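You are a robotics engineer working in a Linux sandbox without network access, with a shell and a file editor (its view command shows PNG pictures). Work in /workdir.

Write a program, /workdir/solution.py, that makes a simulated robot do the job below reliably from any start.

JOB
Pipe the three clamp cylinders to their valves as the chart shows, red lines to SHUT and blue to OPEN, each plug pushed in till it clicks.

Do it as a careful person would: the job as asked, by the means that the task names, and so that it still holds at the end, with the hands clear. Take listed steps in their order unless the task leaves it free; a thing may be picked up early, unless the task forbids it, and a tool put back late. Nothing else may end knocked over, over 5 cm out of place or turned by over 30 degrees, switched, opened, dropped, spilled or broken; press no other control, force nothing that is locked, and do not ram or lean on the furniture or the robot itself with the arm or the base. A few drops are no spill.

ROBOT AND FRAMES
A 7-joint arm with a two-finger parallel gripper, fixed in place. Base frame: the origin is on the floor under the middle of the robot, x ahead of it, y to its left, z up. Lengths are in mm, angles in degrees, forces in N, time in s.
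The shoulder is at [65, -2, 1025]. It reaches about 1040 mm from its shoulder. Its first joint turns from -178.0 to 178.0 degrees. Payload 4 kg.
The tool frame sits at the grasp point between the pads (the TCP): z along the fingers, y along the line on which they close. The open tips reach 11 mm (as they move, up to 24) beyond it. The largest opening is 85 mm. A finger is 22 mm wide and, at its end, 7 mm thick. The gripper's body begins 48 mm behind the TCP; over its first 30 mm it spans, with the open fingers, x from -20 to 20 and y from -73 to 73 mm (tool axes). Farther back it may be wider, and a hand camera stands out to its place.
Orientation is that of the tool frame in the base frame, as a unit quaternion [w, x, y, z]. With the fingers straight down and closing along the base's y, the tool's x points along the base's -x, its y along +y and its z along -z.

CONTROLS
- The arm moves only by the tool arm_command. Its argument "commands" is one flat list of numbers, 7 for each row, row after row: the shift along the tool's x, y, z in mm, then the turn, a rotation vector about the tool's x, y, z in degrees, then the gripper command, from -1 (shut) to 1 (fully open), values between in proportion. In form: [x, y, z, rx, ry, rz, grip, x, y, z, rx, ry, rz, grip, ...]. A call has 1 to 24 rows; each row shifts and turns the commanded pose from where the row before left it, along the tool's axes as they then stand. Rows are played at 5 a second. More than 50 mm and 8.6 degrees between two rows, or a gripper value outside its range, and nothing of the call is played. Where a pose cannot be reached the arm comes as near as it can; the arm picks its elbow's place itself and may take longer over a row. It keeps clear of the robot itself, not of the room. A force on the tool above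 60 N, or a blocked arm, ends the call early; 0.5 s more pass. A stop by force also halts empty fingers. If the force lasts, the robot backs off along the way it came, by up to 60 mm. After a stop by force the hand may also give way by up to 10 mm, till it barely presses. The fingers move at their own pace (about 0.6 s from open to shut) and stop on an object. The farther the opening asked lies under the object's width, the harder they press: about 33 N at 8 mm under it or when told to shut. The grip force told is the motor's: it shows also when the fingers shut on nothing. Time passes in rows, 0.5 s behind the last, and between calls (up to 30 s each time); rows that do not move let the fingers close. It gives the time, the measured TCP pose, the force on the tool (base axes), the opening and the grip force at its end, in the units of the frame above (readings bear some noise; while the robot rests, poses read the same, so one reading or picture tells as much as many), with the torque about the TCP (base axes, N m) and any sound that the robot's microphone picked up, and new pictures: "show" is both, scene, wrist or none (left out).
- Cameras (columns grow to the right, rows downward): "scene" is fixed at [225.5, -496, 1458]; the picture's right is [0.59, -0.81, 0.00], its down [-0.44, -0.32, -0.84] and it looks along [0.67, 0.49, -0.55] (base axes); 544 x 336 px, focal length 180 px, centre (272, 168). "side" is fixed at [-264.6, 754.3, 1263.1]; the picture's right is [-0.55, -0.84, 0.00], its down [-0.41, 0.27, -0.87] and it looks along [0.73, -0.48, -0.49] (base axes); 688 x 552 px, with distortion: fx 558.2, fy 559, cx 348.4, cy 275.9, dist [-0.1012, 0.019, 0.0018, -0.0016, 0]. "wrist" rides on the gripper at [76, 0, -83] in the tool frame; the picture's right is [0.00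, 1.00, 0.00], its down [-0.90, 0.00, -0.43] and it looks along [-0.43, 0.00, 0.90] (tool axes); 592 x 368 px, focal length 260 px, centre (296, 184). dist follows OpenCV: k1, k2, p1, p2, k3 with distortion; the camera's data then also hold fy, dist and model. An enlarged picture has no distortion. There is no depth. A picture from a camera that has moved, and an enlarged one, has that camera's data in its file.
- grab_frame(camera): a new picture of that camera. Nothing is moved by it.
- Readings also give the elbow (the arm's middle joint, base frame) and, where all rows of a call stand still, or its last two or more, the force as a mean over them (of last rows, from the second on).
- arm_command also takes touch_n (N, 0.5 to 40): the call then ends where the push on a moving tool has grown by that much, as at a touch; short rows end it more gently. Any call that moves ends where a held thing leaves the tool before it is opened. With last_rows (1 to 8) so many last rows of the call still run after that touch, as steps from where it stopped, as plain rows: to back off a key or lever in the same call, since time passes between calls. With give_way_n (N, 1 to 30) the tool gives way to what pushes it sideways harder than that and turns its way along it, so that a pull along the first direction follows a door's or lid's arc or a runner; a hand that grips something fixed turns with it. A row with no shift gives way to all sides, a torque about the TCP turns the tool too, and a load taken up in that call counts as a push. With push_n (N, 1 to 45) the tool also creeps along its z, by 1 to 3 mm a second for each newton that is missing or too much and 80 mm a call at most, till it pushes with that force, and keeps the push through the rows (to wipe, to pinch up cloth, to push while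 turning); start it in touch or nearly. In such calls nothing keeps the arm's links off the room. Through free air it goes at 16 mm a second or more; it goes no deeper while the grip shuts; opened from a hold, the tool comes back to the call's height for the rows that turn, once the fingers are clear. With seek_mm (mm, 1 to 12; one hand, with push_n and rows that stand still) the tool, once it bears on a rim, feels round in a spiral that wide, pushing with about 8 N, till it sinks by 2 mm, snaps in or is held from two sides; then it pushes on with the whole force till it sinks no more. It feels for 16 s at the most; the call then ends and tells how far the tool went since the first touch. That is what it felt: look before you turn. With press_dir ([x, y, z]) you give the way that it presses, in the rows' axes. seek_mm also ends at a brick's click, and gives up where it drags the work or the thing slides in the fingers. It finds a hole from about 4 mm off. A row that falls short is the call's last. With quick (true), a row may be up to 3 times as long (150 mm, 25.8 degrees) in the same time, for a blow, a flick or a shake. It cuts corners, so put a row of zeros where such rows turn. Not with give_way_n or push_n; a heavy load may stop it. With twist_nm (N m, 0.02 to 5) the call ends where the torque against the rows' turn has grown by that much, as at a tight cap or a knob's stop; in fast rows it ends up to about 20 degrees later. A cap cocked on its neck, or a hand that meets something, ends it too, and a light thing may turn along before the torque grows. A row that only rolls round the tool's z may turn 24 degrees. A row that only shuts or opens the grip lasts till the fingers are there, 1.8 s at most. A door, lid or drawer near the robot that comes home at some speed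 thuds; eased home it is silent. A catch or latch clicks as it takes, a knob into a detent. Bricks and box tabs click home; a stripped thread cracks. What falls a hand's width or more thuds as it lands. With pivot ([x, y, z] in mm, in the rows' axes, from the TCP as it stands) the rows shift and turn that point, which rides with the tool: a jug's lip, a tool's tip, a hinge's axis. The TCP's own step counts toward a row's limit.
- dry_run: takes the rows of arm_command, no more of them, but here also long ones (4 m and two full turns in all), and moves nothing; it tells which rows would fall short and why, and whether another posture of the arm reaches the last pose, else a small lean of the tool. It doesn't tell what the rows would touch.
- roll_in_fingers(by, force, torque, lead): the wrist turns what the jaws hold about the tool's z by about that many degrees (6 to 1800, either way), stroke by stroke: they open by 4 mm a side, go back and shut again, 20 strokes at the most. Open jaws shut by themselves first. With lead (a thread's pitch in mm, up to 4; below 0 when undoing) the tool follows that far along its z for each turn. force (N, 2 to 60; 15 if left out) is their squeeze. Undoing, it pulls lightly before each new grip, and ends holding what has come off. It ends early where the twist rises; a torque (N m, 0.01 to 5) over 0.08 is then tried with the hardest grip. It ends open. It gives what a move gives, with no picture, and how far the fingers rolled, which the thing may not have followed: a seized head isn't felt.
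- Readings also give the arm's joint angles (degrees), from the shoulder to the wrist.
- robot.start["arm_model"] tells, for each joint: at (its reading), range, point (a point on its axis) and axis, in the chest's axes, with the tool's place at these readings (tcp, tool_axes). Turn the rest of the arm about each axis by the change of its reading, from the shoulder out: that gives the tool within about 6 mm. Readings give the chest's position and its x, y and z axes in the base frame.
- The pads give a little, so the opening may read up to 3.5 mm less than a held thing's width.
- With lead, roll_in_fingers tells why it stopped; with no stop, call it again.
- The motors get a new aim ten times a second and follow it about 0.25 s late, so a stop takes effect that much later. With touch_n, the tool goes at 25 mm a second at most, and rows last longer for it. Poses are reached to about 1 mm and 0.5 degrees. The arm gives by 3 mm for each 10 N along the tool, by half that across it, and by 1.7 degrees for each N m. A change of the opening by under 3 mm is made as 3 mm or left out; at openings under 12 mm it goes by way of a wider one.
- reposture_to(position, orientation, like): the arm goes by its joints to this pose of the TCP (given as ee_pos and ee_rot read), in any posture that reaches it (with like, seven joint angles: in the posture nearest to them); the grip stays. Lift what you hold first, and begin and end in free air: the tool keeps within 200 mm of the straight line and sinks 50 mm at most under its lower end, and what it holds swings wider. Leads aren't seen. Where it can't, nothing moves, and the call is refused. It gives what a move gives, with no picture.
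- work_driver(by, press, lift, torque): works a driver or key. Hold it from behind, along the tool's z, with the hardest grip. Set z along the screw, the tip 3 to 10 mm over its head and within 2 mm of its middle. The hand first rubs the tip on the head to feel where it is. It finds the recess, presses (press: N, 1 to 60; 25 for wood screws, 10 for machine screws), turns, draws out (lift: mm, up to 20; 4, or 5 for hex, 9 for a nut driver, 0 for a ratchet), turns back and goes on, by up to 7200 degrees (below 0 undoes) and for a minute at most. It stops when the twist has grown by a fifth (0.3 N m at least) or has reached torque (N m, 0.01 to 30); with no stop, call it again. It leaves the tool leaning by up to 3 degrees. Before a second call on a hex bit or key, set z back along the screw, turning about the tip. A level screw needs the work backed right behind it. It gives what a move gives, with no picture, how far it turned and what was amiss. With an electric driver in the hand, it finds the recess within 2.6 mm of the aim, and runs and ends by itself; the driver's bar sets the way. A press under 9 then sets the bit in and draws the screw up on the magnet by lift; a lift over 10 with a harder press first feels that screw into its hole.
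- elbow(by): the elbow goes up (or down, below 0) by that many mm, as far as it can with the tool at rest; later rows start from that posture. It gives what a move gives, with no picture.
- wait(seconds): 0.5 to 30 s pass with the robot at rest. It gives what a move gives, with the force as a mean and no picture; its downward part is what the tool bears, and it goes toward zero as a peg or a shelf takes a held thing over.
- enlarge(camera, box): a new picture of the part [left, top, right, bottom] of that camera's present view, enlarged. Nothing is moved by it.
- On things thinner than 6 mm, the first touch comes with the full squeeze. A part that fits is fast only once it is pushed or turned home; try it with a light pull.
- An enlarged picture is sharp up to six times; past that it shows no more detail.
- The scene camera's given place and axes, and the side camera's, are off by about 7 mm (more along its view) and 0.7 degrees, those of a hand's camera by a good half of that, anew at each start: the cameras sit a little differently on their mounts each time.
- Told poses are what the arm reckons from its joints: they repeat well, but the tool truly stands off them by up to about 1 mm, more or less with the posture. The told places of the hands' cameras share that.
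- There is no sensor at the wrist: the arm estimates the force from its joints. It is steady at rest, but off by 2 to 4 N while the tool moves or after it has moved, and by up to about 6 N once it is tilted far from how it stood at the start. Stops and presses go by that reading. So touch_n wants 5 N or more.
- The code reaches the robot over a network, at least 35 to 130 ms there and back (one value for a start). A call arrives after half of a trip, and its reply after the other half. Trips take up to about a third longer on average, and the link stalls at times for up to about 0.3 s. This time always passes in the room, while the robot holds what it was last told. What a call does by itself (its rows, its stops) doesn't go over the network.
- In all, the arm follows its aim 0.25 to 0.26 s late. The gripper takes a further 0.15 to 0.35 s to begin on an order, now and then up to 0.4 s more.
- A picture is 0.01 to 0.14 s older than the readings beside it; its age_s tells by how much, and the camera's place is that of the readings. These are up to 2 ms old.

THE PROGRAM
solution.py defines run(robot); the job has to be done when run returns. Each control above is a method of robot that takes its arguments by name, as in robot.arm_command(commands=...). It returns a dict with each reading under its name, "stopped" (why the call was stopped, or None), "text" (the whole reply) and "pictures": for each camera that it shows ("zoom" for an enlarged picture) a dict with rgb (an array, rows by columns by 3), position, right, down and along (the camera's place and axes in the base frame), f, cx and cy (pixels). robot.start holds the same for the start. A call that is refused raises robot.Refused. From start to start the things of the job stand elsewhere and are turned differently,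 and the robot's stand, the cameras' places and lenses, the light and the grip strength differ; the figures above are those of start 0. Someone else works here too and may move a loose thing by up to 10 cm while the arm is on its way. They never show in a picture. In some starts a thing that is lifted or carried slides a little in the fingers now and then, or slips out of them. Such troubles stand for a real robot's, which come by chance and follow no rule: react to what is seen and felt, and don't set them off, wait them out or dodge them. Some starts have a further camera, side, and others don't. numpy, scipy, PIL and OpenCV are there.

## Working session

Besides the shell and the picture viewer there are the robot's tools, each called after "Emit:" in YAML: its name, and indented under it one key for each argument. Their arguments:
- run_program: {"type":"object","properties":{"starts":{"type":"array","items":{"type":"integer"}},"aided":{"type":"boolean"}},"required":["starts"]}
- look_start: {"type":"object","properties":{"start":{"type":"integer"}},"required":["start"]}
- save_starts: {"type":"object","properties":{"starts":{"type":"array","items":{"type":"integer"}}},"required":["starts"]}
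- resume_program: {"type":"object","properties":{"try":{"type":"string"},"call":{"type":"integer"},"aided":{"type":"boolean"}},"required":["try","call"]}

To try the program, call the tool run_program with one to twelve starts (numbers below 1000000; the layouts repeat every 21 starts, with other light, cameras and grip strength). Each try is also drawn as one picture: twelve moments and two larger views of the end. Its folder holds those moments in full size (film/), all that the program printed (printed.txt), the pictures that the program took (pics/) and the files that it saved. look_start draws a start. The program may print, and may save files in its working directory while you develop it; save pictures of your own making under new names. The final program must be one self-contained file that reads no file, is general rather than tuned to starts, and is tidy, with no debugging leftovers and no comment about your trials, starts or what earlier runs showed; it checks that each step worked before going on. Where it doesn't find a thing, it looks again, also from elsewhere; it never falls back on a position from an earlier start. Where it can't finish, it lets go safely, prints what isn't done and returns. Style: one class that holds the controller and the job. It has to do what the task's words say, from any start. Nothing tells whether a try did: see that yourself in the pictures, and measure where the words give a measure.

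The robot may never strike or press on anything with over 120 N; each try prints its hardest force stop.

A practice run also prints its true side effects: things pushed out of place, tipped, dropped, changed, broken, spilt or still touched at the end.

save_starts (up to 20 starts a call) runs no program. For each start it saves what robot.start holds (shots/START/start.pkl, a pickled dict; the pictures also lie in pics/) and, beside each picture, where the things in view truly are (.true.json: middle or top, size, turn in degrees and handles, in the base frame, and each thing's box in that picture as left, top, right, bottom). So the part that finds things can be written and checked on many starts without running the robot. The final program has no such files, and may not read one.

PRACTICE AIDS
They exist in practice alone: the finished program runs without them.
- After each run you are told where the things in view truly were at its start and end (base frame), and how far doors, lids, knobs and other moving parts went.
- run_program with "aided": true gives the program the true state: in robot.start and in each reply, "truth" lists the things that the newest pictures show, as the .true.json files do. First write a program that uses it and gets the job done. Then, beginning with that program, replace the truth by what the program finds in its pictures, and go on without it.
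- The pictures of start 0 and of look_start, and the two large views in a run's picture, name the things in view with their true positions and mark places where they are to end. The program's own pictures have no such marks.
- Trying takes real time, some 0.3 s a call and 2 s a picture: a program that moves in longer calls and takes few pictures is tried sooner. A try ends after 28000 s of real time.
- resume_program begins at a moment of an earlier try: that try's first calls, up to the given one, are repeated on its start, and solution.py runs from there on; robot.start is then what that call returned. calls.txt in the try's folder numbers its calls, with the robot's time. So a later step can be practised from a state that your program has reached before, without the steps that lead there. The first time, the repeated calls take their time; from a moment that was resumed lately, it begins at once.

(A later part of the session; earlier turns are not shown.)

```bash
cd /workdir && sed -n 1,330p solution.py
```

```text
"""Pipe three clamp cylinders to their valves with six push-in air lines.

The hand camera finds the twelve ports and is calibrated on them.  Then, again and again, the
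bench is surveyed from above, the lines are traced from plug to plug, and one plug is either
made free to be gripped or carried to its port and pushed in till its click is heard.

Lengths are in mm, angles in degrees, forces in N.  A heading is an angle about the upright.
"""
import re
from collections import Counter
from itertools import combinations
from types import SimpleNamespace as Record

import cv2
import numpy as np
from scipy.ndimage import map_coordinates
from scipy.optimize import least_squares
from scipy.spatial import cKDTree
from scipy.spatial.transform import Rotation

RED, BLUE, BRASS, EITHER = range(4)

# The chart, in the order in which the valve ports and the clamp ports stand from left to right.
CHART = (("1A", "clamp 1 SHUT", RED), ("1B", "clamp 1 OPEN", BLUE),
         ("2A", "clamp 2 SHUT", RED), ("2B", "clamp 2 OPEN", BLUE),
         ("3A", "clamp 3 SHUT", RED), ("3B", "clamp 3 OPEN", BLUE))

# The parts.
PORT_PITCH = 36.0       # between the ports of one block
PORT_HEIGHT = 40.0      # of a port's axis over the bench
COLLAR = 8.0            # a port's collar stands out this far from its block
PLUG_HALF = 24.0        # from a plug's middle to its nose, and to its tail
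PLUG_AXIS = 7.0         # height of a lying plug's axis
SEATED = 10.0           # a seated plug's middle is this far in front of the collar
HOME = 1.4              # a plug that seems to stand out by less than this is seated
DETENT = 4.0            # one that stands out by more has to click anew
BOOT = 9.7              # a plug's coloured boot begins this far behind its middle
HOSE_AXIS = 2.3         # height of a lying hose's axis
HOSE_LENGTH = 533.0
LINKS = 20              # of the chain that stands for a hose when a shift is planned
# Points along a plug that need room about them for a firm grip, and how much less each of them needs.
PLUG_SPINE = [[along, 0, 0] for along in (-24, -13, -2, 9, 22)]
SPINE_LEEWAY = [12, 0, 0, 0, 8]

# The hand.
FINGER_REACH = 23.5     # of the nearly shut fingers beyond the TCP
FINGER_HALF = 11.0
FINGER_THICK = 7.0
TILT = 15.0             # the fingers lean this far toward the nose of the plug they hold
CLEAR_ROWS = 222        # picture rows above the open fingers


def grip_of(opening, widths, tilt=0.0, lean=0.0, turn=0.0, tips=0.0, back=0.0):
    """A way to grip: the opening before and the widths that prove it; how the hand tilts along the thing,
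    leans away from the jig and is turned; how high its tips are and how far back from the thing's middle."""
    return Record(opening=opening, widths=widths, tilt=tilt, lean=lean, turn=turn, tips=tips, back=back)


# Only the firm grip can plug in.  The others shift a line: by a plug, over hoses or beside the jig, or by its hose.
FIRM = grip_of(23.0, (13.3, 17.0), tilt=TILT, back=4.5)
LOOSE_GRIPS = [grip_of(23.0, (11.0, 19.0), tips=4.8, turn=turn) for turn in (0, 180)] \
    + [grip_of(20.5, (9.0, 19.0), tilt=tilt, lean=lean, turn=turn, back=tilt / 5 * (1 if turn else -1))
       for tilt, lean in ((0, 14), (0, 21), (20, 0), (20, 14), (32, 0), (0, 27), (18, 21)) for turn in (0, 180)] \
    + [grip_of(20.5, (9.0, 19.0), tips=tips, turn=turn, back=back)
       for tips in (0.0, 4.8) for back in (-13.0, 17.0) for turn in (0, 180)]
PINCHES = [grip_of(14.0, (1.0, 7.0), tilt=tilt, turn=turn) for tilt in (8, 20) for turn in (0, 180)]
# Hoses that leave no hold on a plug are swept off it with the shut fingers.
SWEEPS = [grip_of(0.0, None, tips=1.2, turn=turn) for turn in (0, 180)]

SNAG = 9.0              # a pull that tells that a line is caught
PLAIN = 1.2             # the score from which a plug is seen beyond doubt
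SURE = 10.0             # the least margin by which two plugs count as ends of one line

# Camera places for a survey: right of the first port, beyond the collars, over the bench.
SURVEY_STATIONS = ((245, -145, 455), (330, -170, 500), (130, -170, 500), (245, -110, 560))

UP = np.array([0.0, 0.0, 1.0])
# The axis of a firmly held plug and the tip of its nose, in the tool's frame.
HELD_AXIS = np.array([np.cos(np.radians(TILT)), 0.0, np.sin(np.radians(TILT))])
HELD_NOSE = np.array([-0.4, 0.0, 20.4]) + (PLUG_HALF + FIRM.back) * HELD_AXIS


def unit(vector):
    return vector / np.linalg.norm(vector)


def wrap(angle):
    return (angle + 180.0) % 360.0 - 180.0


def ahead(heading):
    return np.array([np.cos(np.radians(heading)), np.sin(np.radians(heading)), 0.0])


def heading_of(vector):
    return float(np.degrees(np.arctan2(vector[1], vector[0])))


def tool_axes(heading, tilt):
    """Tool axes as columns: the camera toward the heading, the fingers leaning that way."""
    cos, sin = np.cos(np.radians(tilt)), np.sin(np.radians(tilt))
    x, z = ahead(heading) * cos + UP * sin, ahead(heading) * sin - UP * cos
    return np.column_stack([x, np.cross(z, x), z])


def grid(*values):
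    """All combinations of the values, as rows."""
    return np.stack(np.meshgrid(*values, indexing="ij"), -1).reshape(-1, len(values)).astype(float)


def placed(points, poses):
    """Points of a thing's own frame (ahead, left, up) for each (x, y, z, heading) pose of the thing."""
    poses = np.asarray(poses)[..., None, :]
    cos, sin = np.cos(np.radians(poses[..., 3])), np.sin(np.radians(poses[..., 3]))
    along, left, up = np.asarray(points, float).T
    return poses[..., :3] + np.stack(np.broadcast_arrays(along * cos - left * sin, along * sin + left * cos, up), -1)


def relative(points, pose):
    """Points as (ahead, left) of an (x, y, z, heading) pose."""
    return (points - pose[:3]) @ np.column_stack([ahead(pose[3]), ahead(pose[3] + 90)])


def disc(radius):
    return cv2.getStructuringElement(cv2.MORPH_ELLIPSE, (2 * radius + 1, 2 * radius + 1))


def sample(image, points):
    """Values of an image at (column, row) points, zero outside it."""
    return map_coordinates(image, [points[..., 1], points[..., 0]], order=1)


def tints(rgb, bench):
    """How red, blue, brassy and red or blue in any mix each pixel is (0 to 1), the bench being grey."""
    image = cv2.GaussianBlur(rgb.astype(np.float32), (0, 0), 0.6) * np.float32(bench.mean() / bench)
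    r, g, b = np.moveaxis(image, 2, 0)
    total = r + g + b + 30
    red = (r - g - np.abs(g - b)) / total
    blue = (b - r) / total
    brass = (g - b - 1.5 * np.maximum(0, r - g - 0.9 * (g - b))) / total
    either = (np.maximum(r, b) - g) / total
    floors, spans = np.float32([[0.03, 0.13, 0.02, 0.06], [0.2, 0.2, 0.12, 0.07]])
    return np.clip((np.dstack([red, blue, brass, either]) - floors) / spans, 0, 1)


def spaced(path, count):
    """So many points, evenly spread along a path."""
    run = np.r_[0, np.cumsum(np.linalg.norm(np.diff(path, axis=0), axis=1))]
    return np.column_stack([np.interp(np.linspace(0, run[-1], count), run, values) for values in path.T])


def relax(chains, anchors, held, drag):
    """Springy chains on a rough plane, after their held nodes have been drawn toward anchors."""
    count = chains.shape[1]
    links = np.diff(chains, axis=1)
    lengths = np.linalg.norm(links, axis=2, keepdims=True)
    state = np.hstack([chains[:, 0], np.unwrap(np.arctan2(links[..., 1], links[..., 0]))])
    bends = np.diff(np.eye(count + 1)[2:], axis=0)
    stiffness, before = 600.0 * bends.T @ bends, np.tri(count, count - 1, -1)
    nodes, jacobian = chains, np.zeros((len(chains), count, 2, count + 1))
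    jacobian[..., :2] = np.eye(2)
    for least in np.geomspace(8, 0.3, 5):
        friction = drag / np.maximum(np.linalg.norm(nodes - chains, axis=2), least)
        forces = friction[..., None] * (chains - nodes) + 50.0 * held[:, None] * (anchors - nodes)
        jacobian[:, :, 0, 2:], jacobian[:, :, 1, 2:] = -before * links[:, None, :, 1], before * links[:, None, :, 0]
        flat = jacobian.reshape(len(chains), 2 * count, -1)
        weighted = np.repeat(friction + 50.0 * held, 2, axis=1)[..., None] * flat
        loads = forces.reshape(len(chains), 1, -1) @ flat - (state @ stiffness)[:, None]
        state = state + np.linalg.solve(stiffness + flat.swapaxes(1, 2) @ weighted, loads.swapaxes(1, 2))[..., 0]
        links = lengths * np.stack([np.cos(state[:, 2:]), np.sin(state[:, 2:])], -1)
        nodes = state[:, None, :2] + before @ links
    return nodes


class PipingJob:
    """The controller and the job."""

    def __init__(self, robot):
        self.robot = robot
        self.reply = robot.start
        self.opening = 85.0
        model = robot.start["arm_model"]
        chest = np.array(robot.start["chest position"], float)
        self.joint_zero = np.array(model["at"], float)
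        self.joint_range = np.array(model["range"], float)
        self.joint_points = np.array(model["point"], float) + chest
        self.joint_axes = np.array([unit(np.array(axis, float)) for axis in model["axis"]])
        self.tool_zero = np.array(model["tcp"], float) + chest, np.array(model["tool_axes"], float).T
        self.shoulder = self.joint_points[1]
        wrist = robot.start["pictures"]["wrist"]
        self.lens = Record(f=wrist["f"], centre=np.array([wrist["cx"], wrist["cy"]]),
                           size=np.array(wrist["rgb"].shape[1::-1]),
                           place=self.axes.T @ (wrist["position"] - self.position),
                           axes=self.axes.T @ np.column_stack([wrist[k] for k in ("right", "down", "along")]))
        self.mount = np.zeros(6)            # the camera's true shift and turn on its mount
        self.bench_colour = np.ones(3)
        self.bench = self.shoulder[2] - 300.0   # height of the bench: a guess until it is measured
        self.ports = None                   # middles of the twelve bores, from left to right
        self.heading = None                 # of a plug going into a port
        self.plugged = set()                # ports that hold a plug
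        self.latched = set()                # those of them whose plug has clicked home
        self.clicked = False                # whether a click was heard since the last push began
        self.work_area = None               # part of the bench where the plugs were first seen
        self.mishaps = []                   # (pose, grip) of grips that are not to be tried again
        self.given_up = []                  # poses from which a plug had to be shifted
        self.labels = []                    # (plug, label): plugs of one line bear the same label
        self.inspections = Counter()        # how often a port seemed to have lost its plug

    # ------------------------------------------------------------------ the arm

    @property
    def position(self):
        return np.array(self.reply["ee_pos"], float)

    @property
    def axes(self):
        w, x, y, z = self.reply["ee_rot"]
        return Rotation.from_quat([x, y, z, w]).as_matrix()

    @property
    def force(self):
        return np.array(self.reply["wrist_force"], float)

    def posture(self, position, axes):
        """Joint angles that reach a pose with the elbow up and room to spare, or None."""
        bearing = heading_of(position - self.joint_points[0])
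        joints = np.array([bearing, 35, 0, 90, 0, 50, wrap(heading_of(axes[:, 0]) - bearing)], float)
        free = [0, 1, 3, 4, 5, 6]
        for _ in range(25):
            turn, shift, points, directions = np.eye(3), np.zeros(3), [], []
            steps = Rotation.from_rotvec(self.joint_axes * np.radians(joints - self.joint_zero)[:, None])
            for step, point, axis in zip(steps.as_matrix(), self.joint_points, self.joint_axes):
                points.append(turn @ point + shift)
                directions.append(turn @ axis)
                turn, shift = turn @ step, shift + turn @ (point - step @ point)
            tcp = turn @ self.tool_zero[0] + shift
            twist = Rotation.from_matrix(axes @ (turn @ self.tool_zero[1]).T).as_rotvec()
            error = np.r_[position - tcp, 300 * twist]
            if np.linalg.norm(error) < 0.5:
                inside = np.all(np.abs(joints - self.joint_range.mean(1)) < np.ptp(self.joint_range, axis=1) / 2 - 6)
                return joints if inside and joints[3] > 16 else None
            jacobian = np.hstack([np.cross(directions, tcp - np.array(points)), 300 * np.array(directions)]).T[:, free]
            change = np.degrees(np.linalg.solve(jacobian.T @ jacobian + 25 * np.eye(6), jacobian.T @ error))
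            joints[free] += change * min(1.0, 25 / np.abs(change).max())
        return None

    def within_reach(self, position, axes):
        """A position, drawn in toward the shoulder as far as the arm needs to reach it."""
        places = position + np.outer(range(0, 250, 10), unit((self.shoulder - position) * [1, 1, 0]))
        return next((place for place in places if self.posture(place, axes) is not None), position)

    def play(self, rows, **options):
        """Play rows of shift and turn at the present opening, until they end or the arm is stopped."""
        grip = float(np.clip(self.opening / 42.5 - 1, -1, 1))
        for first in range(0, len(rows), 24):
            commands = [float(value) for row in rows[first:first + 24] for value in (*row, grip)]
            self.reply = self.robot.arm_command(commands=commands, **options)
            self.clicked |= re.search(r"heard.*(snap|click)", self.reply["text"]) is not None
            if self.reply["stopped"]:
                return False
        return True

    def travel(self, *poses, step=40.0, opening=None, **options):
        """Go through free air along (position, axes) poses; tell whether the last was reached."""
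        if opening is not None:
            self.opening = opening
        rows, position, axes = [], self.position, self.axes
        for goal, goal_axes in poses:
            turn = Rotation.from_matrix(axes.T @ goal_axes).as_rotvec()
            count = max(1, int(np.ceil(max(np.linalg.norm(goal - position) / step,
                                           np.degrees(np.linalg.norm(turn)) / 7.5))))
            for _ in range(count):
                rows.append([*(axes.T @ (goal - position) / count), *np.degrees(turn / count)])
                axes = axes @ Rotation.from_rotvec(turn / count).as_matrix()
            position = goal
        played = self.play(rows + [[0.0] * 6], **options)
        askew = np.degrees(Rotation.from_matrix(self.axes.T @ axes).magnitude())
        return played and np.linalg.norm(self.position - position) < 8 and askew < 3

    def settle(self, position, axes):
        """Go to a pose near by as exactly as the arm can."""
        for _ in range(3):
            if not self.travel((position, axes), step=20):
                return False
            if np.linalg.norm(self.position - position) < 0.7:
                break
        return True

    def shift(self, vector, step=20.0, still=1, **options):
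        """Shift the commanded pose, in touch with things or not; False if the arm was stopped."""
        count = max(1, int(np.ceil(np.linalg.norm(vector) / step)))
        return self.play([[*(self.axes.T @ vector / count), 0, 0, 0]] * count + [[0.0] * 6] * still, **options)

    def set_opening(self, opening):
        self.opening = opening
        self.play([[0.0] * 6])
        return self.reply["grip_width"]

    def swing(self, position, axes):
        """Poses on the way to a pose that turn the hand the way its last joint allows."""
        base = self.joint_points[0]
        bearings = [heading_of(point - base) for point in (self.position, position)]
        headings = [heading_of(frame[:, 1]) + 90 for frame in (self.axes, axes)]
        rolls = [wrap(heading - bearing) for heading, bearing in zip(headings, bearings)]
        turn = rolls[1] - rolls[0] + wrap(bearings[1] - bearings[0])
        spin, start = UP * np.radians(turn), Rotation.from_matrix(self.axes)
        rest = ((Rotation.from_rotvec(spin) * start).inv() * Rotation.from_matrix(axes)).as_rotvec()
        return [(self.position + (position - self.position) * part,
                 (Rotation.from_rotvec(spin * part) * start * Rotation.from_rotvec(rest * part)).as_matrix())
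                for part in (1 / 3, 2 / 3, 1)]

    def fly(self, position, axes, opening=None):
        """Take the empty hand, high over the jig, to a pose and leave the arm in an easy posture."""
        if opening is not None:
            self.opening = opening
        joints = self.posture(position, axes)
        if joints is None:
            return False
        if self.travel(*self.swing(position, axes), step=48) and \
                np.abs(joints - self.reply["joint angles"]).max() < 40:
            return True
        return self.reposture(position, axes, joints)

    def reposture(self, position, axes, joints):
        x, y, z, w = Rotation.from_matrix(axes).as_quat()
        try:
            self.reply = self.robot.reposture_to(position=[float(v) for v in position], orientation=[w, x, y, z],
                                                 like=[float(v) for v in joints])
        except self.robot.Refused:
            return False
```

```bash
cd /workdir && sed -n 330,720p solution.py
```

```text
            return False
        return np.linalg.norm(self.position - position) < 8

    # ------------------------------------------------------------------ the camera

    def camera(self, place, axes, mount=None):
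        """True place and axes of the hand camera, from the told ones."""
        mount = self.mount if mount is None else mount
        return place + axes @ mount[:3], axes @ Rotation.from_rotvec(np.radians(mount[3:])).as_matrix()

    def view_of(self, picture):
        return Record(rgb=picture["rgb"], tints=tints(picture["rgb"], self.bench_colour), f=picture["f"],
                      centre=np.array([picture["cx"], picture["cy"]]) - 0.5, place=np.array(picture["position"]),
                      axes=np.column_stack([picture[k] for k in ("right", "down", "along")]))

    def project(self, view, points, mount=None):
        place, axes = self.camera(view.place, view.axes, mount)
        local = (points - place) @ axes
        return view.centre + view.f * local[..., :2] / np.maximum(local[..., 2:], 1e-3)

    def on_level(self, view, pixels, height):
        """Where the rays of these pixels meet a level plane."""
        place, axes = self.camera(view.place, view.axes)
        rays = np.concatenate([(pixels - view.centre) / view.f, np.ones_like(pixels[..., :1])], -1) @ axes.T
        return place + rays * (height - place[2]) / rays[..., 2:]

    def look(self, points=None, margin=0.0):
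        """A new view: the whole picture, or the part that shows these points, enlarged."""
        if points is None:
            return self.view_of(self.robot.grab_frame(camera="wrist")["pictures"]["wrist"])
        now = Record(f=self.lens.f, centre=self.lens.centre, place=self.position + self.axes @ self.lens.place,
                     axes=self.axes @ self.lens.axes)
        points = np.reshape(points, (-1, 1, 3)) + margin * np.vstack([now.axes.T[:2], -now.axes.T[:2]])
        pixels = np.clip(self.project(now, points.reshape(-1, 3)), 0, self.lens.size)
        return self.enlarged(pixels.min(0), pixels.max(0))

    def enlarged(self, low, high):
        size = self.lens.size * np.clip(np.max((high - low) / self.lens.size), 1 / 6, 0.98)
        low = np.clip((low + high - size) / 2, 0, self.lens.size - size)
        reply = self.robot.enlarge(camera="wrist", box=[int(round(v)) for v in (*low, *(low + size))])
        return self.view_of(reply["pictures"]["zoom"])

    def joined(self, left, right):
        """One view out of two that were enlarged alike, side by side."""
        offset = int(round(left.centre[0] - right.centre[0]))
        seam = (offset + left.rgb.shape[1]) // 2
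        both = Record(**vars(left))
        both.rgb = np.hstack([left.rgb[:, :seam], right.rgb[:, seam - offset:]])
        both.tints = tints(both.rgb, self.bench_colour)
        return both

    def read(self, view, tint, points):
        """One tint of a view at points in space."""
        return sample(view.tints[..., tint], self.project(view, points))

    def flatten(self, view, corner, across, down, shape):
        """The view as it lies on a plane: pixel (column, row) is at corner + column * across + row * down."""
        place, axes = self.camera(view.place, view.axes)
        lens = np.array([[view.f, 0, view.centre[0]], [0, view.f, view.centre[1]], [0, 0, 1]])
        warp = lens @ axes.T @ np.column_stack([across, down, corner - place])
        return cv2.warpPerspective(np.float32(view.rgb), warp, shape, flags=cv2.INTER_LINEAR | cv2.WARP_INVERSE_MAP)

    def camera_pose(self, place, heading, tilt=TILT):
        """The tool pose that puts the camera at a place."""
        axes = tool_axes(heading, tilt)
        return place - axes @ self.lens.place, axes

    # ------------------------------------------------------------------ the ports

    def red_points(self, view):
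        """Points of the bench that show red in a view."""
        rows, columns = np.nonzero(view.tints[..., 0] > 0.35)
        points = self.on_level(view, np.column_stack([columns, rows]).astype(float), self.bench)
        return points[np.linalg.norm(points - self.shoulder, axis=1) < 1100]

    def balance_colours(self, view):
        """Take the colour around the red lines as the bench's."""
        red = (view.tints[..., 0] > 0.35).astype(np.uint8)
        around = cv2.dilate(red, disc(9)) > cv2.dilate(red, disc(4))
        if around.sum() > 1500:
            self.bench_colour = np.maximum(np.median(view.rgb[around], axis=0), 1.0)
            view.tints = tints(view.rgb, self.bench_colour)

    def collar_row(self, view):
        """The collars in a view from above: the six evenly spaced valve ports, then those in line with them."""
        count, _, stats, middles = cv2.connectedComponentsWithStats((view.tints[..., 2] > 0.4).astype(np.uint8))
        blobs = self.on_level(view, middles, self.bench + PORT_HEIGHT)
        areas = stats[:, cv2.CC_STAT_AREA] * (np.linalg.norm(blobs - view.place, axis=1) / view.f) ** 2
        keep = (areas > 45) & (areas < 700) & (np.arange(count) > 0)
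        blobs, middles, areas = blobs[keep], middles[keep], areas[keep]
        if len(blobs) < 6:
            return None
        tree, best = cKDTree(blobs), None
        for first, last in combinations(blobs, 2):
            pitch = np.linalg.norm(last - first) / 5
            if 0.6 < pitch / PORT_PITCH < 1.6:
                gaps, found = tree.query(np.linspace(first, last, 6))
                if gaps.max() < 0.12 * pitch and areas[found].min() > 0.5 * areas[found].max() \
                        and (best is None or gaps.sum() < best[0]):
                    best = gaps.sum(), found, pitch
        if best is None:
            return None
        _, found, pitch = best
        height = view.place[2] - (view.place[2] - self.bench - PORT_HEIGHT) * PORT_PITCH / pitch
        blobs = self.on_level(view, middles, height)
        right = unit(blobs[found[-1]] - blobs[found[0]])
        if np.cross(UP, right) @ (blobs[found[0]] - self.joint_points[0]) < 0:
            right, found = -right, found[::-1]
        along, aside = (blobs - blobs[found[-1]]) @ right, (blobs - blobs[found[-1]]) @ np.cross(UP, right)
        others = [i for i in np.argsort(along) if 50 < along[i] < 550 and abs(aside[i]) < 15 + 0.03 * along[i]
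                  and areas[i] > 0.55 * np.median(areas[found])]
        pairs = [(a, b) for a, b in combinations(others, 2)
                 if np.hypot(along[b] - along[a] - PORT_PITCH, aside[b] - aside[a]) < 5]
        return blobs[[*found, *(i for pair in pairs for i in pair)]]

    def find_jig(self):
        """Look down on the bench, first where red was seen and then all round, until twelve ports show."""
        base = self.joint_points[0]
        seen = np.vstack([self.red_points(self.view_of(self.robot.start["pictures"][name]))
                          for name in ("scene", "wrist") if name in self.robot.start["pictures"]])
        bearing = heading_of((np.median(seen, axis=0) if len(seen) > 20 else self.position) - base)
        height = self.shoulder[2] + 180
        self.travel((self.position + UP * max(0.0, height - 100 - self.position[2]), self.axes), opening=85.0)
        for turn in (0, 35, -35, 70, -70, 105, -105):
            heading = wrap(bearing + turn)
            place = base + ahead(heading) * 500
            for _ in range(4):
                position, axes = self.camera_pose(np.array([*place[:2], height]), heading)
                joints = self.posture(position, axes)
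                if joints is None or not self.reposture(position, axes, joints):
                    break
                view = self.look()
                self.balance_colours(view)
                row = self.collar_row(view)
                if row is None:
                    red = self.red_points(view)
                    if len(red) < 100 or np.linalg.norm(np.median(red, axis=0)[:2] - place[:2]) < 30:
                        break
                    place = np.median(red, axis=0)
                    continue
                heading = heading_of(row[-1] - row[0]) + 90
                self.bench = row[0, 2] - PORT_HEIGHT
                if len(row) == 12:
                    self.ports, self.heading = row, heading
                    return
                place = row[5] + ahead(heading - 90) * 80 - ahead(heading) * 170
        raise RuntimeError("the twelve ports were not found")

    def centred(self, view):
        """A view shifted so that the collars are expected where brass shows in it."""
        per_mm = view.f / np.linalg.norm(self.ports - view.place, axis=1).min()
        brass = cv2.GaussianBlur(view.tints[..., BRASS], (0, 0), 4 * per_mm)
        shifts = grid(*[np.arange(-26, 26, 0.5) * per_mm] * 2)
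        collars = self.project(view, self.ports + ahead(self.heading) * COLLAR / 2)
        best = np.argmax(sample(brass, collars + shifts[:, None]).sum(1))
        return Record(**{**vars(view), "centre": view.centre + shifts[best]})

    def bore_in(self, view, port, reach):
        """The pixel of the bore that lies within reach of a place, or None."""
        scale, half = 0.25, int((reach + 9) * 4)
        right = ahead(self.heading - 90)
        corner = port + (UP - right) * half * scale
        rim = self.project(view, port + np.array([a * right + b * UP for a in (-8, 8) for b in (-8, 8)]))
        if rim.min() < 0 or np.any(rim > self.lens.size):
            return None
        face = self.flatten(view, corner, right * scale, -UP * scale, (2 * half + 1,) * 2)
        red, green, blue = np.moveaxis(cv2.GaussianBlur(face, (0, 0), 1.5) / self.bench_colour, 2, 0)
        down, across = np.mgrid[-32:33, -32:33] * scale
        radius = np.hypot(down, across)

        def mean(image, mask):
            return cv2.matchTemplate(np.float32(image), np.float32(mask / mask.sum()), cv2.TM_CCORR)

        light, ring = np.log(red + 0.1), (radius > 4.7) & (radius < 6.8)
        contrasts = [mean(light, ring & (a > np.abs(b))) for a, b in
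                     ((down, across), (-down, across), (across, down), (-across, down))] - mean(light, radius < 3.8)
        brass = mean((green - blue) / (green + blue + 0.2), (radius > 5) & (radius < 8) & (down < 0))
        match = np.where((contrasts.min(0) > 0.17) & (brass > 0), contrasts.mean(0), 0)
        if not match.any():
            return None
        rows, columns = np.indices(match.shape)
        near = np.hypot(rows - rows.flat[match.argmax()], columns - columns.flat[match.argmax()]) < 10
        weights = np.maximum(match - 0.9 * match.max(), 0) * near
        column, row = (32 + np.average(values, weights=weights) for values in (columns, rows))
        return self.project(view, corner + (right * column - UP * row) * scale)

    def adjust(self, sightings):
        """Fit the bores' places and the camera's mount to (view, port, pixel) sightings; tell if they agree."""
        guess = self.ports.copy()

        def errors(values):
            mount, ports = values[:6], values[7:].reshape(12, 3)
            off_line = (ports - ports.mean(0)) @ np.column_stack([ahead(values[6]), UP])
            misses = [(self.project(view, ports[number], mount) - pixel)
                      * np.linalg.norm(ports[number] - view.place) / view.f / 0.3
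                      for view, number, pixel in sightings]
            pitches = np.linalg.norm(np.diff(ports, axis=0), axis=1)[[0, 1, 2, 3, 4, 6, 8, 10]]
            return np.concatenate([*misses, mount[:3] / (3, 3, 6), mount[3:] / 0.4, (ports - guess).ravel() / 30,
                                   off_line.ravel() / 0.3, (pitches - PORT_PITCH) / 0.3])

        fit = least_squares(errors, np.r_[self.mount, self.heading, guess.ravel()], loss="soft_l1", f_scale=2.0)
        self.mount, self.heading, self.ports = fit.x[:6], fit.x[6], fit.x[7:].reshape(12, 3)
        self.bench = self.ports[:, 2].mean() - PORT_HEIGHT
        return np.percentile(np.abs(fit.fun), 90) < 3

    def calibrate(self, views):
        """Find the bores in these views and fit to them; keep the fit only if six views show them and agree."""
        guess = self.mount, self.heading, self.ports, self.bench
        for rough, reach in ((True, 7), (False, 5), (False, 4)):
            sightings, telling = [], 0
            for view in views:
                searched = self.centred(view) if rough else view
                pixels = [self.bore_in(searched, port, reach) for port in self.ports]
                found = [(view, number, pixel) for number, pixel in enumerate(pixels) if pixel is not None]
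                if len(found) >= 5:
                    sightings, telling = sightings + found, telling + 1
            agreed = self.adjust(sightings)
        if agreed and telling >= 6 and np.bincount([number for _, number, _ in sightings], minlength=12).min() >= 2:
            return True
        self.mount, self.heading, self.ports, self.bench = guess
        return False

    def measure_ports(self):
        """See every bore from several sides; that also calibrates the camera."""
        views = []
        for lift, stations in ((0, ((3, 55), (3, 0), (3, -55), (9, -55), (9, 0), (9, 55))),
                               (30, ((9, 40), (9, -40), (3, -40), (3, 40)))):
            for middle, turn in stations:
                group = self.ports[middle - 3:middle + 3]
                place = group.mean(0) + UP * (270 + lift) - ahead(self.heading) * 150 \
                    + ahead(self.heading + 90) * 95 * np.sign(turn)
                for tilt in (TILT, TILT - 8) if turn else (27, 23, 19):
                    if self.fly(*self.camera_pose(place, self.heading + turn, tilt)):
                        views.append(self.look(group, 30))
                        break
            if self.calibrate(views):
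                return
        raise RuntimeError("the ports could not be measured")

    # ------------------------------------------------------------------ plugs and hoses

    def plug_scores(self, view, colour, poses):
        """How well a plug, seen from above, fits at each pose: a coloured boot, a grey body, a brass nose."""
        def mean(tint, along, left, up):
            return self.read(view, tint, placed(grid(along, left, [up]), poses)).mean(-1)

        boot, covered = ((mean(tint, np.arange(-22, -10, 1.5), [-3, 0, 3], 5)
                          + mean(tint, [-17, -14, -11], [-5.5, 5.5], 2)) / 2 for tint in (colour, EITHER))
        nose = mean(BRASS, np.arange(12, 24, 1.5), [-2.2, 0, 2.2], 2)
        hidden = np.minimum(4 * nose, 1) * np.clip(covered - boot - 0.05, 0, boot)
        body = mean(colour, [-9.3, -8, -6, -3, 0, 3, 6], [-4, 0, 4], 6)
        by_boot = mean(colour, [-22, -19, -16, -13], [-8.5, 8.5], 0)
        by_nose = mean(BRASS, [12, 15, 18, 21], [-5, 5], 0) + mean(BRASS, [25, 26.5, 28], [-2, 0, 2], 0)
        return boot * (1 + nose) + hidden - 0.8 * body - 0.3 * by_boot - 0.4 * by_nose

    def fit_plug(self, view, colour, pose, spans):
        """The best fitting plug about a pose, sought within ever smaller spans."""
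        for span in spans:
            steps = np.linspace(-span, span, 5)
            poses = pose + grid(steps, steps, [0], 3 * steps)
            scores = self.plug_scores(view, colour, poses)
            pose = poses[np.argmax(scores)]
        return Record(colour=colour, pose=pose, score=scores.max(), port=None)

    def plugs_in(self, view):
        """The plugs that lie on the bench in a view, the surest first."""
        level = self.bench + PLUG_AXIS
        per_mm = view.f / (view.place[2] - level)
        fits = []
        for tint, blur, least, behind in ((RED, 3.5, 0.6, -16.0), (BLUE, 3.5, 0.6, -16.0), (BRASS, 2.0, 0.15, 17.0)):
            image = cv2.GaussianBlur(view.tints[..., tint], (0, 0), blur * per_mm)
            peaks = (image > least) & (image >= cv2.dilate(image, disc(int(5 * per_mm))))
            _, _, _, middles = cv2.connectedComponentsWithStats(peaks.astype(np.uint8))
            for spot in self.on_level(view, middles[1:], level):
                right, forward, _ = self.in_jig(spot)
                if not (-450 < right < 1000 and -480 < forward < 120):
                    continue
                poses = np.array([[*(spot - ahead(heading) * behind), heading] for heading in range(0, 360, 8)])
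                for colour in (RED, BLUE) if tint == BRASS else (tint,):
                    scores = self.plug_scores(view, colour, poses)
                    if scores.max() > 0.4:
                        fits.append(self.fit_plug(view, colour, poses[np.argmax(scores)], (3, 1.2)))
        plugs, parts = [], [[-16, 0, 0], [17, 0, 0]]
        for plug in sorted(fits, key=lambda fit: -fit.score):
            if plug.score > 0.8 and not self.is_on_jig(view, plug) and all(
                    np.all(np.linalg.norm(placed(parts, other.pose) - placed(parts, plug.pose), axis=1) > (10, 6))
                    for other in plugs):
                plugs.append(plug)
        return plugs

    def in_jig(self, points):
        """Points as (right of the first port, beyond the collars' faces, over the bench)."""
        axes = np.column_stack([ahead(self.heading - 90), ahead(self.heading), UP])
        return (points - self.ports[0]) @ axes + UP * PORT_HEIGHT

    def trace(self, view, plug, others, taken=()):
        """Follow a plug's hose in all the ways it may run, rather not along paths that are taken;
        give the cost and the path to each other plug, and last to wherever it seems to end."""
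        def rooted(end):
            """How strictly a hose keeps the heading of its plug."""
            return 0.55 if end.port is None else 1.3

        level, step = self.bench + HOSE_AXIS, 5.0
        own = cv2.GaussianBlur(view.tints[..., plug.colour], (0, 0), 0.8)
        crests = own[(own > 0.25) & (own >= cv2.dilate(own, np.ones((5, 1))))]
        own = np.minimum(own / (np.median(np.r_[crests, 1.0]) - 0.15), 1.0)
        most = cv2.polylines(np.ones_like(own), [np.int32(self.project(view, path) + 0.5) for path in taken],
                             False, 0.65, int(5.5 * view.f / (view.place[2] - level)))
        cover = cv2.dilate(view.tints[..., 1 - plug.colour], disc(2))
        toll = 2.5 * (1 - np.maximum(np.minimum(own, most), 0.6 * cover)) ** 2
        tails = self.on_level(view, self.project(view, placed([[-PLUG_HALF, 0, 0]], [p.pose for p in (plug, *others)])),
                              level)[:, 0]
        bends = np.array([0, 4, -4, 10, -10, 18, -18, 30, -30])
        points, headings, costs = tails[:1], np.array([plug.pose[3] + 180.0]), np.zeros(1)
        history, best = [(points, np.zeros(1, int))], [(np.inf, 0, 0)] * len(others)
        for count in range(1, int((HOSE_LENGTH + 70) / step)):
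            parents = np.repeat(np.arange(len(points)), len(bends))
            headings = (headings[:, None] + bends).ravel()
            costs = (costs[:, None] + (bends / 18.0) ** 2 * (1 if count > 2 else rooted(plug) ** 2)).ravel()
            stride = step * np.column_stack([np.cos(np.radians(headings)), np.sin(np.radians(headings)), 0 * headings])
            points = points[parents] + stride
            for spot in (points, points - stride / 2):
                costs = costs + (2.5 - sample(2.5 - toll, self.project(view, spot))) / 2
            order = np.argsort(costs)
            cells = np.round(np.column_stack([points[order, :2] / 1.5, headings[order] % 360 / 8])) @ [1e6, 1e2, 1]
            order = order[np.sort(np.unique(cells, return_index=True)[1])]
            regions = np.round(points[order, :2] / 20) @ [1e3, 1]
            by_region = np.argsort(regions, kind="stable")
            rank = np.arange(len(order)) - np.searchsorted(regions[by_region], regions[by_region])
            order = order[np.sort(by_region[rank < 30])][:450]
            points, headings, costs = points[order], headings[order], costs[order]
            history.append((points, parents[order]))
            if count == int(HOSE_LENGTH / step):
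                free_end = costs[0], count, 0
            for index, (other, tail) in enumerate(zip(others, tails[1:])):
                gaps = np.linalg.norm(tail - points, axis=1)
                slack = 4.0 if plug.port is None and other.port is None else 14.0
                excess = np.abs(count * step + gaps - HOSE_LENGTH) / slack
                totals = costs + np.minimum(excess ** 2 / 2, 2 * excess) + (np.maximum(gaps - 4, 0) / 2) ** 2 \
                    + (wrap(headings - other.pose[3]) * rooted(other) / 19) ** 2
                if totals.min() < best[index][0]:
                    best[index] = totals.min(), count, int(np.argmin(totals))
        found = []
        for (cost, count, index), path in zip([*best, free_end], [*([tail] for tail in tails[1:]), []]):
            for points, parents in history[count::-1]:
                path.append(points[index])
                index = parents[index]
            found.append((min(cost, 150.0), np.array(path[::-1])))
        return found

    def seated_plug(self, port):
        pose = np.array([*(self.ports[port] - ahead(self.heading) * SEATED), self.heading])
        return Record(colour=CHART[port % 6][2], pose=pose, port=port)

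    def is_on_jig(self, view, plug):
        """Whether a plug that seems to lie on the bench is made of a seated plug's boot or of a collar."""
        boot, nose = self.project(view, placed([[-16, 0, 0], [17, 0, 0]], plug.pose))
        parts = [(boot, placed([[-16, 0, 0]], self.seated_plug(port).pose)[0]) for port in self.plugged] \
            + [(nose, port + ahead(self.heading) * COLLAR / 2) for port in self.ports]
        return any(np.linalg.norm(self.project(view, part) - seen) < 11 * view.f / np.linalg.norm(part - view.place)
                   for seen, part in parts)

    def label_of(self, plug):
        """The label of the plug that was last seen in the same place, or None."""
        near = [(np.linalg.norm((known.pose - plug.pose)[:3]), label) for known, label in self.labels
                if known.colour == plug.colour and abs(wrap(known.pose[3] - plug.pose[3])) < 25]
        return min([(15.0, None), *near], key=lambda entry: entry[0])[1]

    def lines_in(self, view, ends, count, taken):
        """Pair the ends of one colour, of which there should be so many, leaving one single at a price.

        Plugs that are known as mates, or are left over with all ends in sight, pair up even if their hose
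        can't be followed.  A line's margin tells how much worse the best pairing without it is.  A single
        end gets a hidden mate, where its hose seems to stop.
        """
        complete = len(ends) == count and all(end.port is not None or end.score > PLAIN for end in ends)
        single = 90.0 if complete or count == 2 else 25.0
        traces, labels = {}, [self.label_of(end) for end in ends]
        for i, end in enumerate(ends):
            rest = [k for k in range(len(ends)) if k != i]
            traces.update(zip([(i, k) for k in (*rest, i)], self.trace(view, end, [ends[k] for k in rest], taken)))

        def price(a, b):
            cost = min(traces[a, b][0], traces[b, a][0])
            memory = 0 if None in (labels[a], labels[b]) else -8 if labels[a] is labels[b] else 8
            return min(cost, 0.1 * cost + (25 if memory < 0 else 35 if complete else np.inf)) + memory

        def pairings(rest):
            if not rest:
                yield 0.0, ()
                return
```

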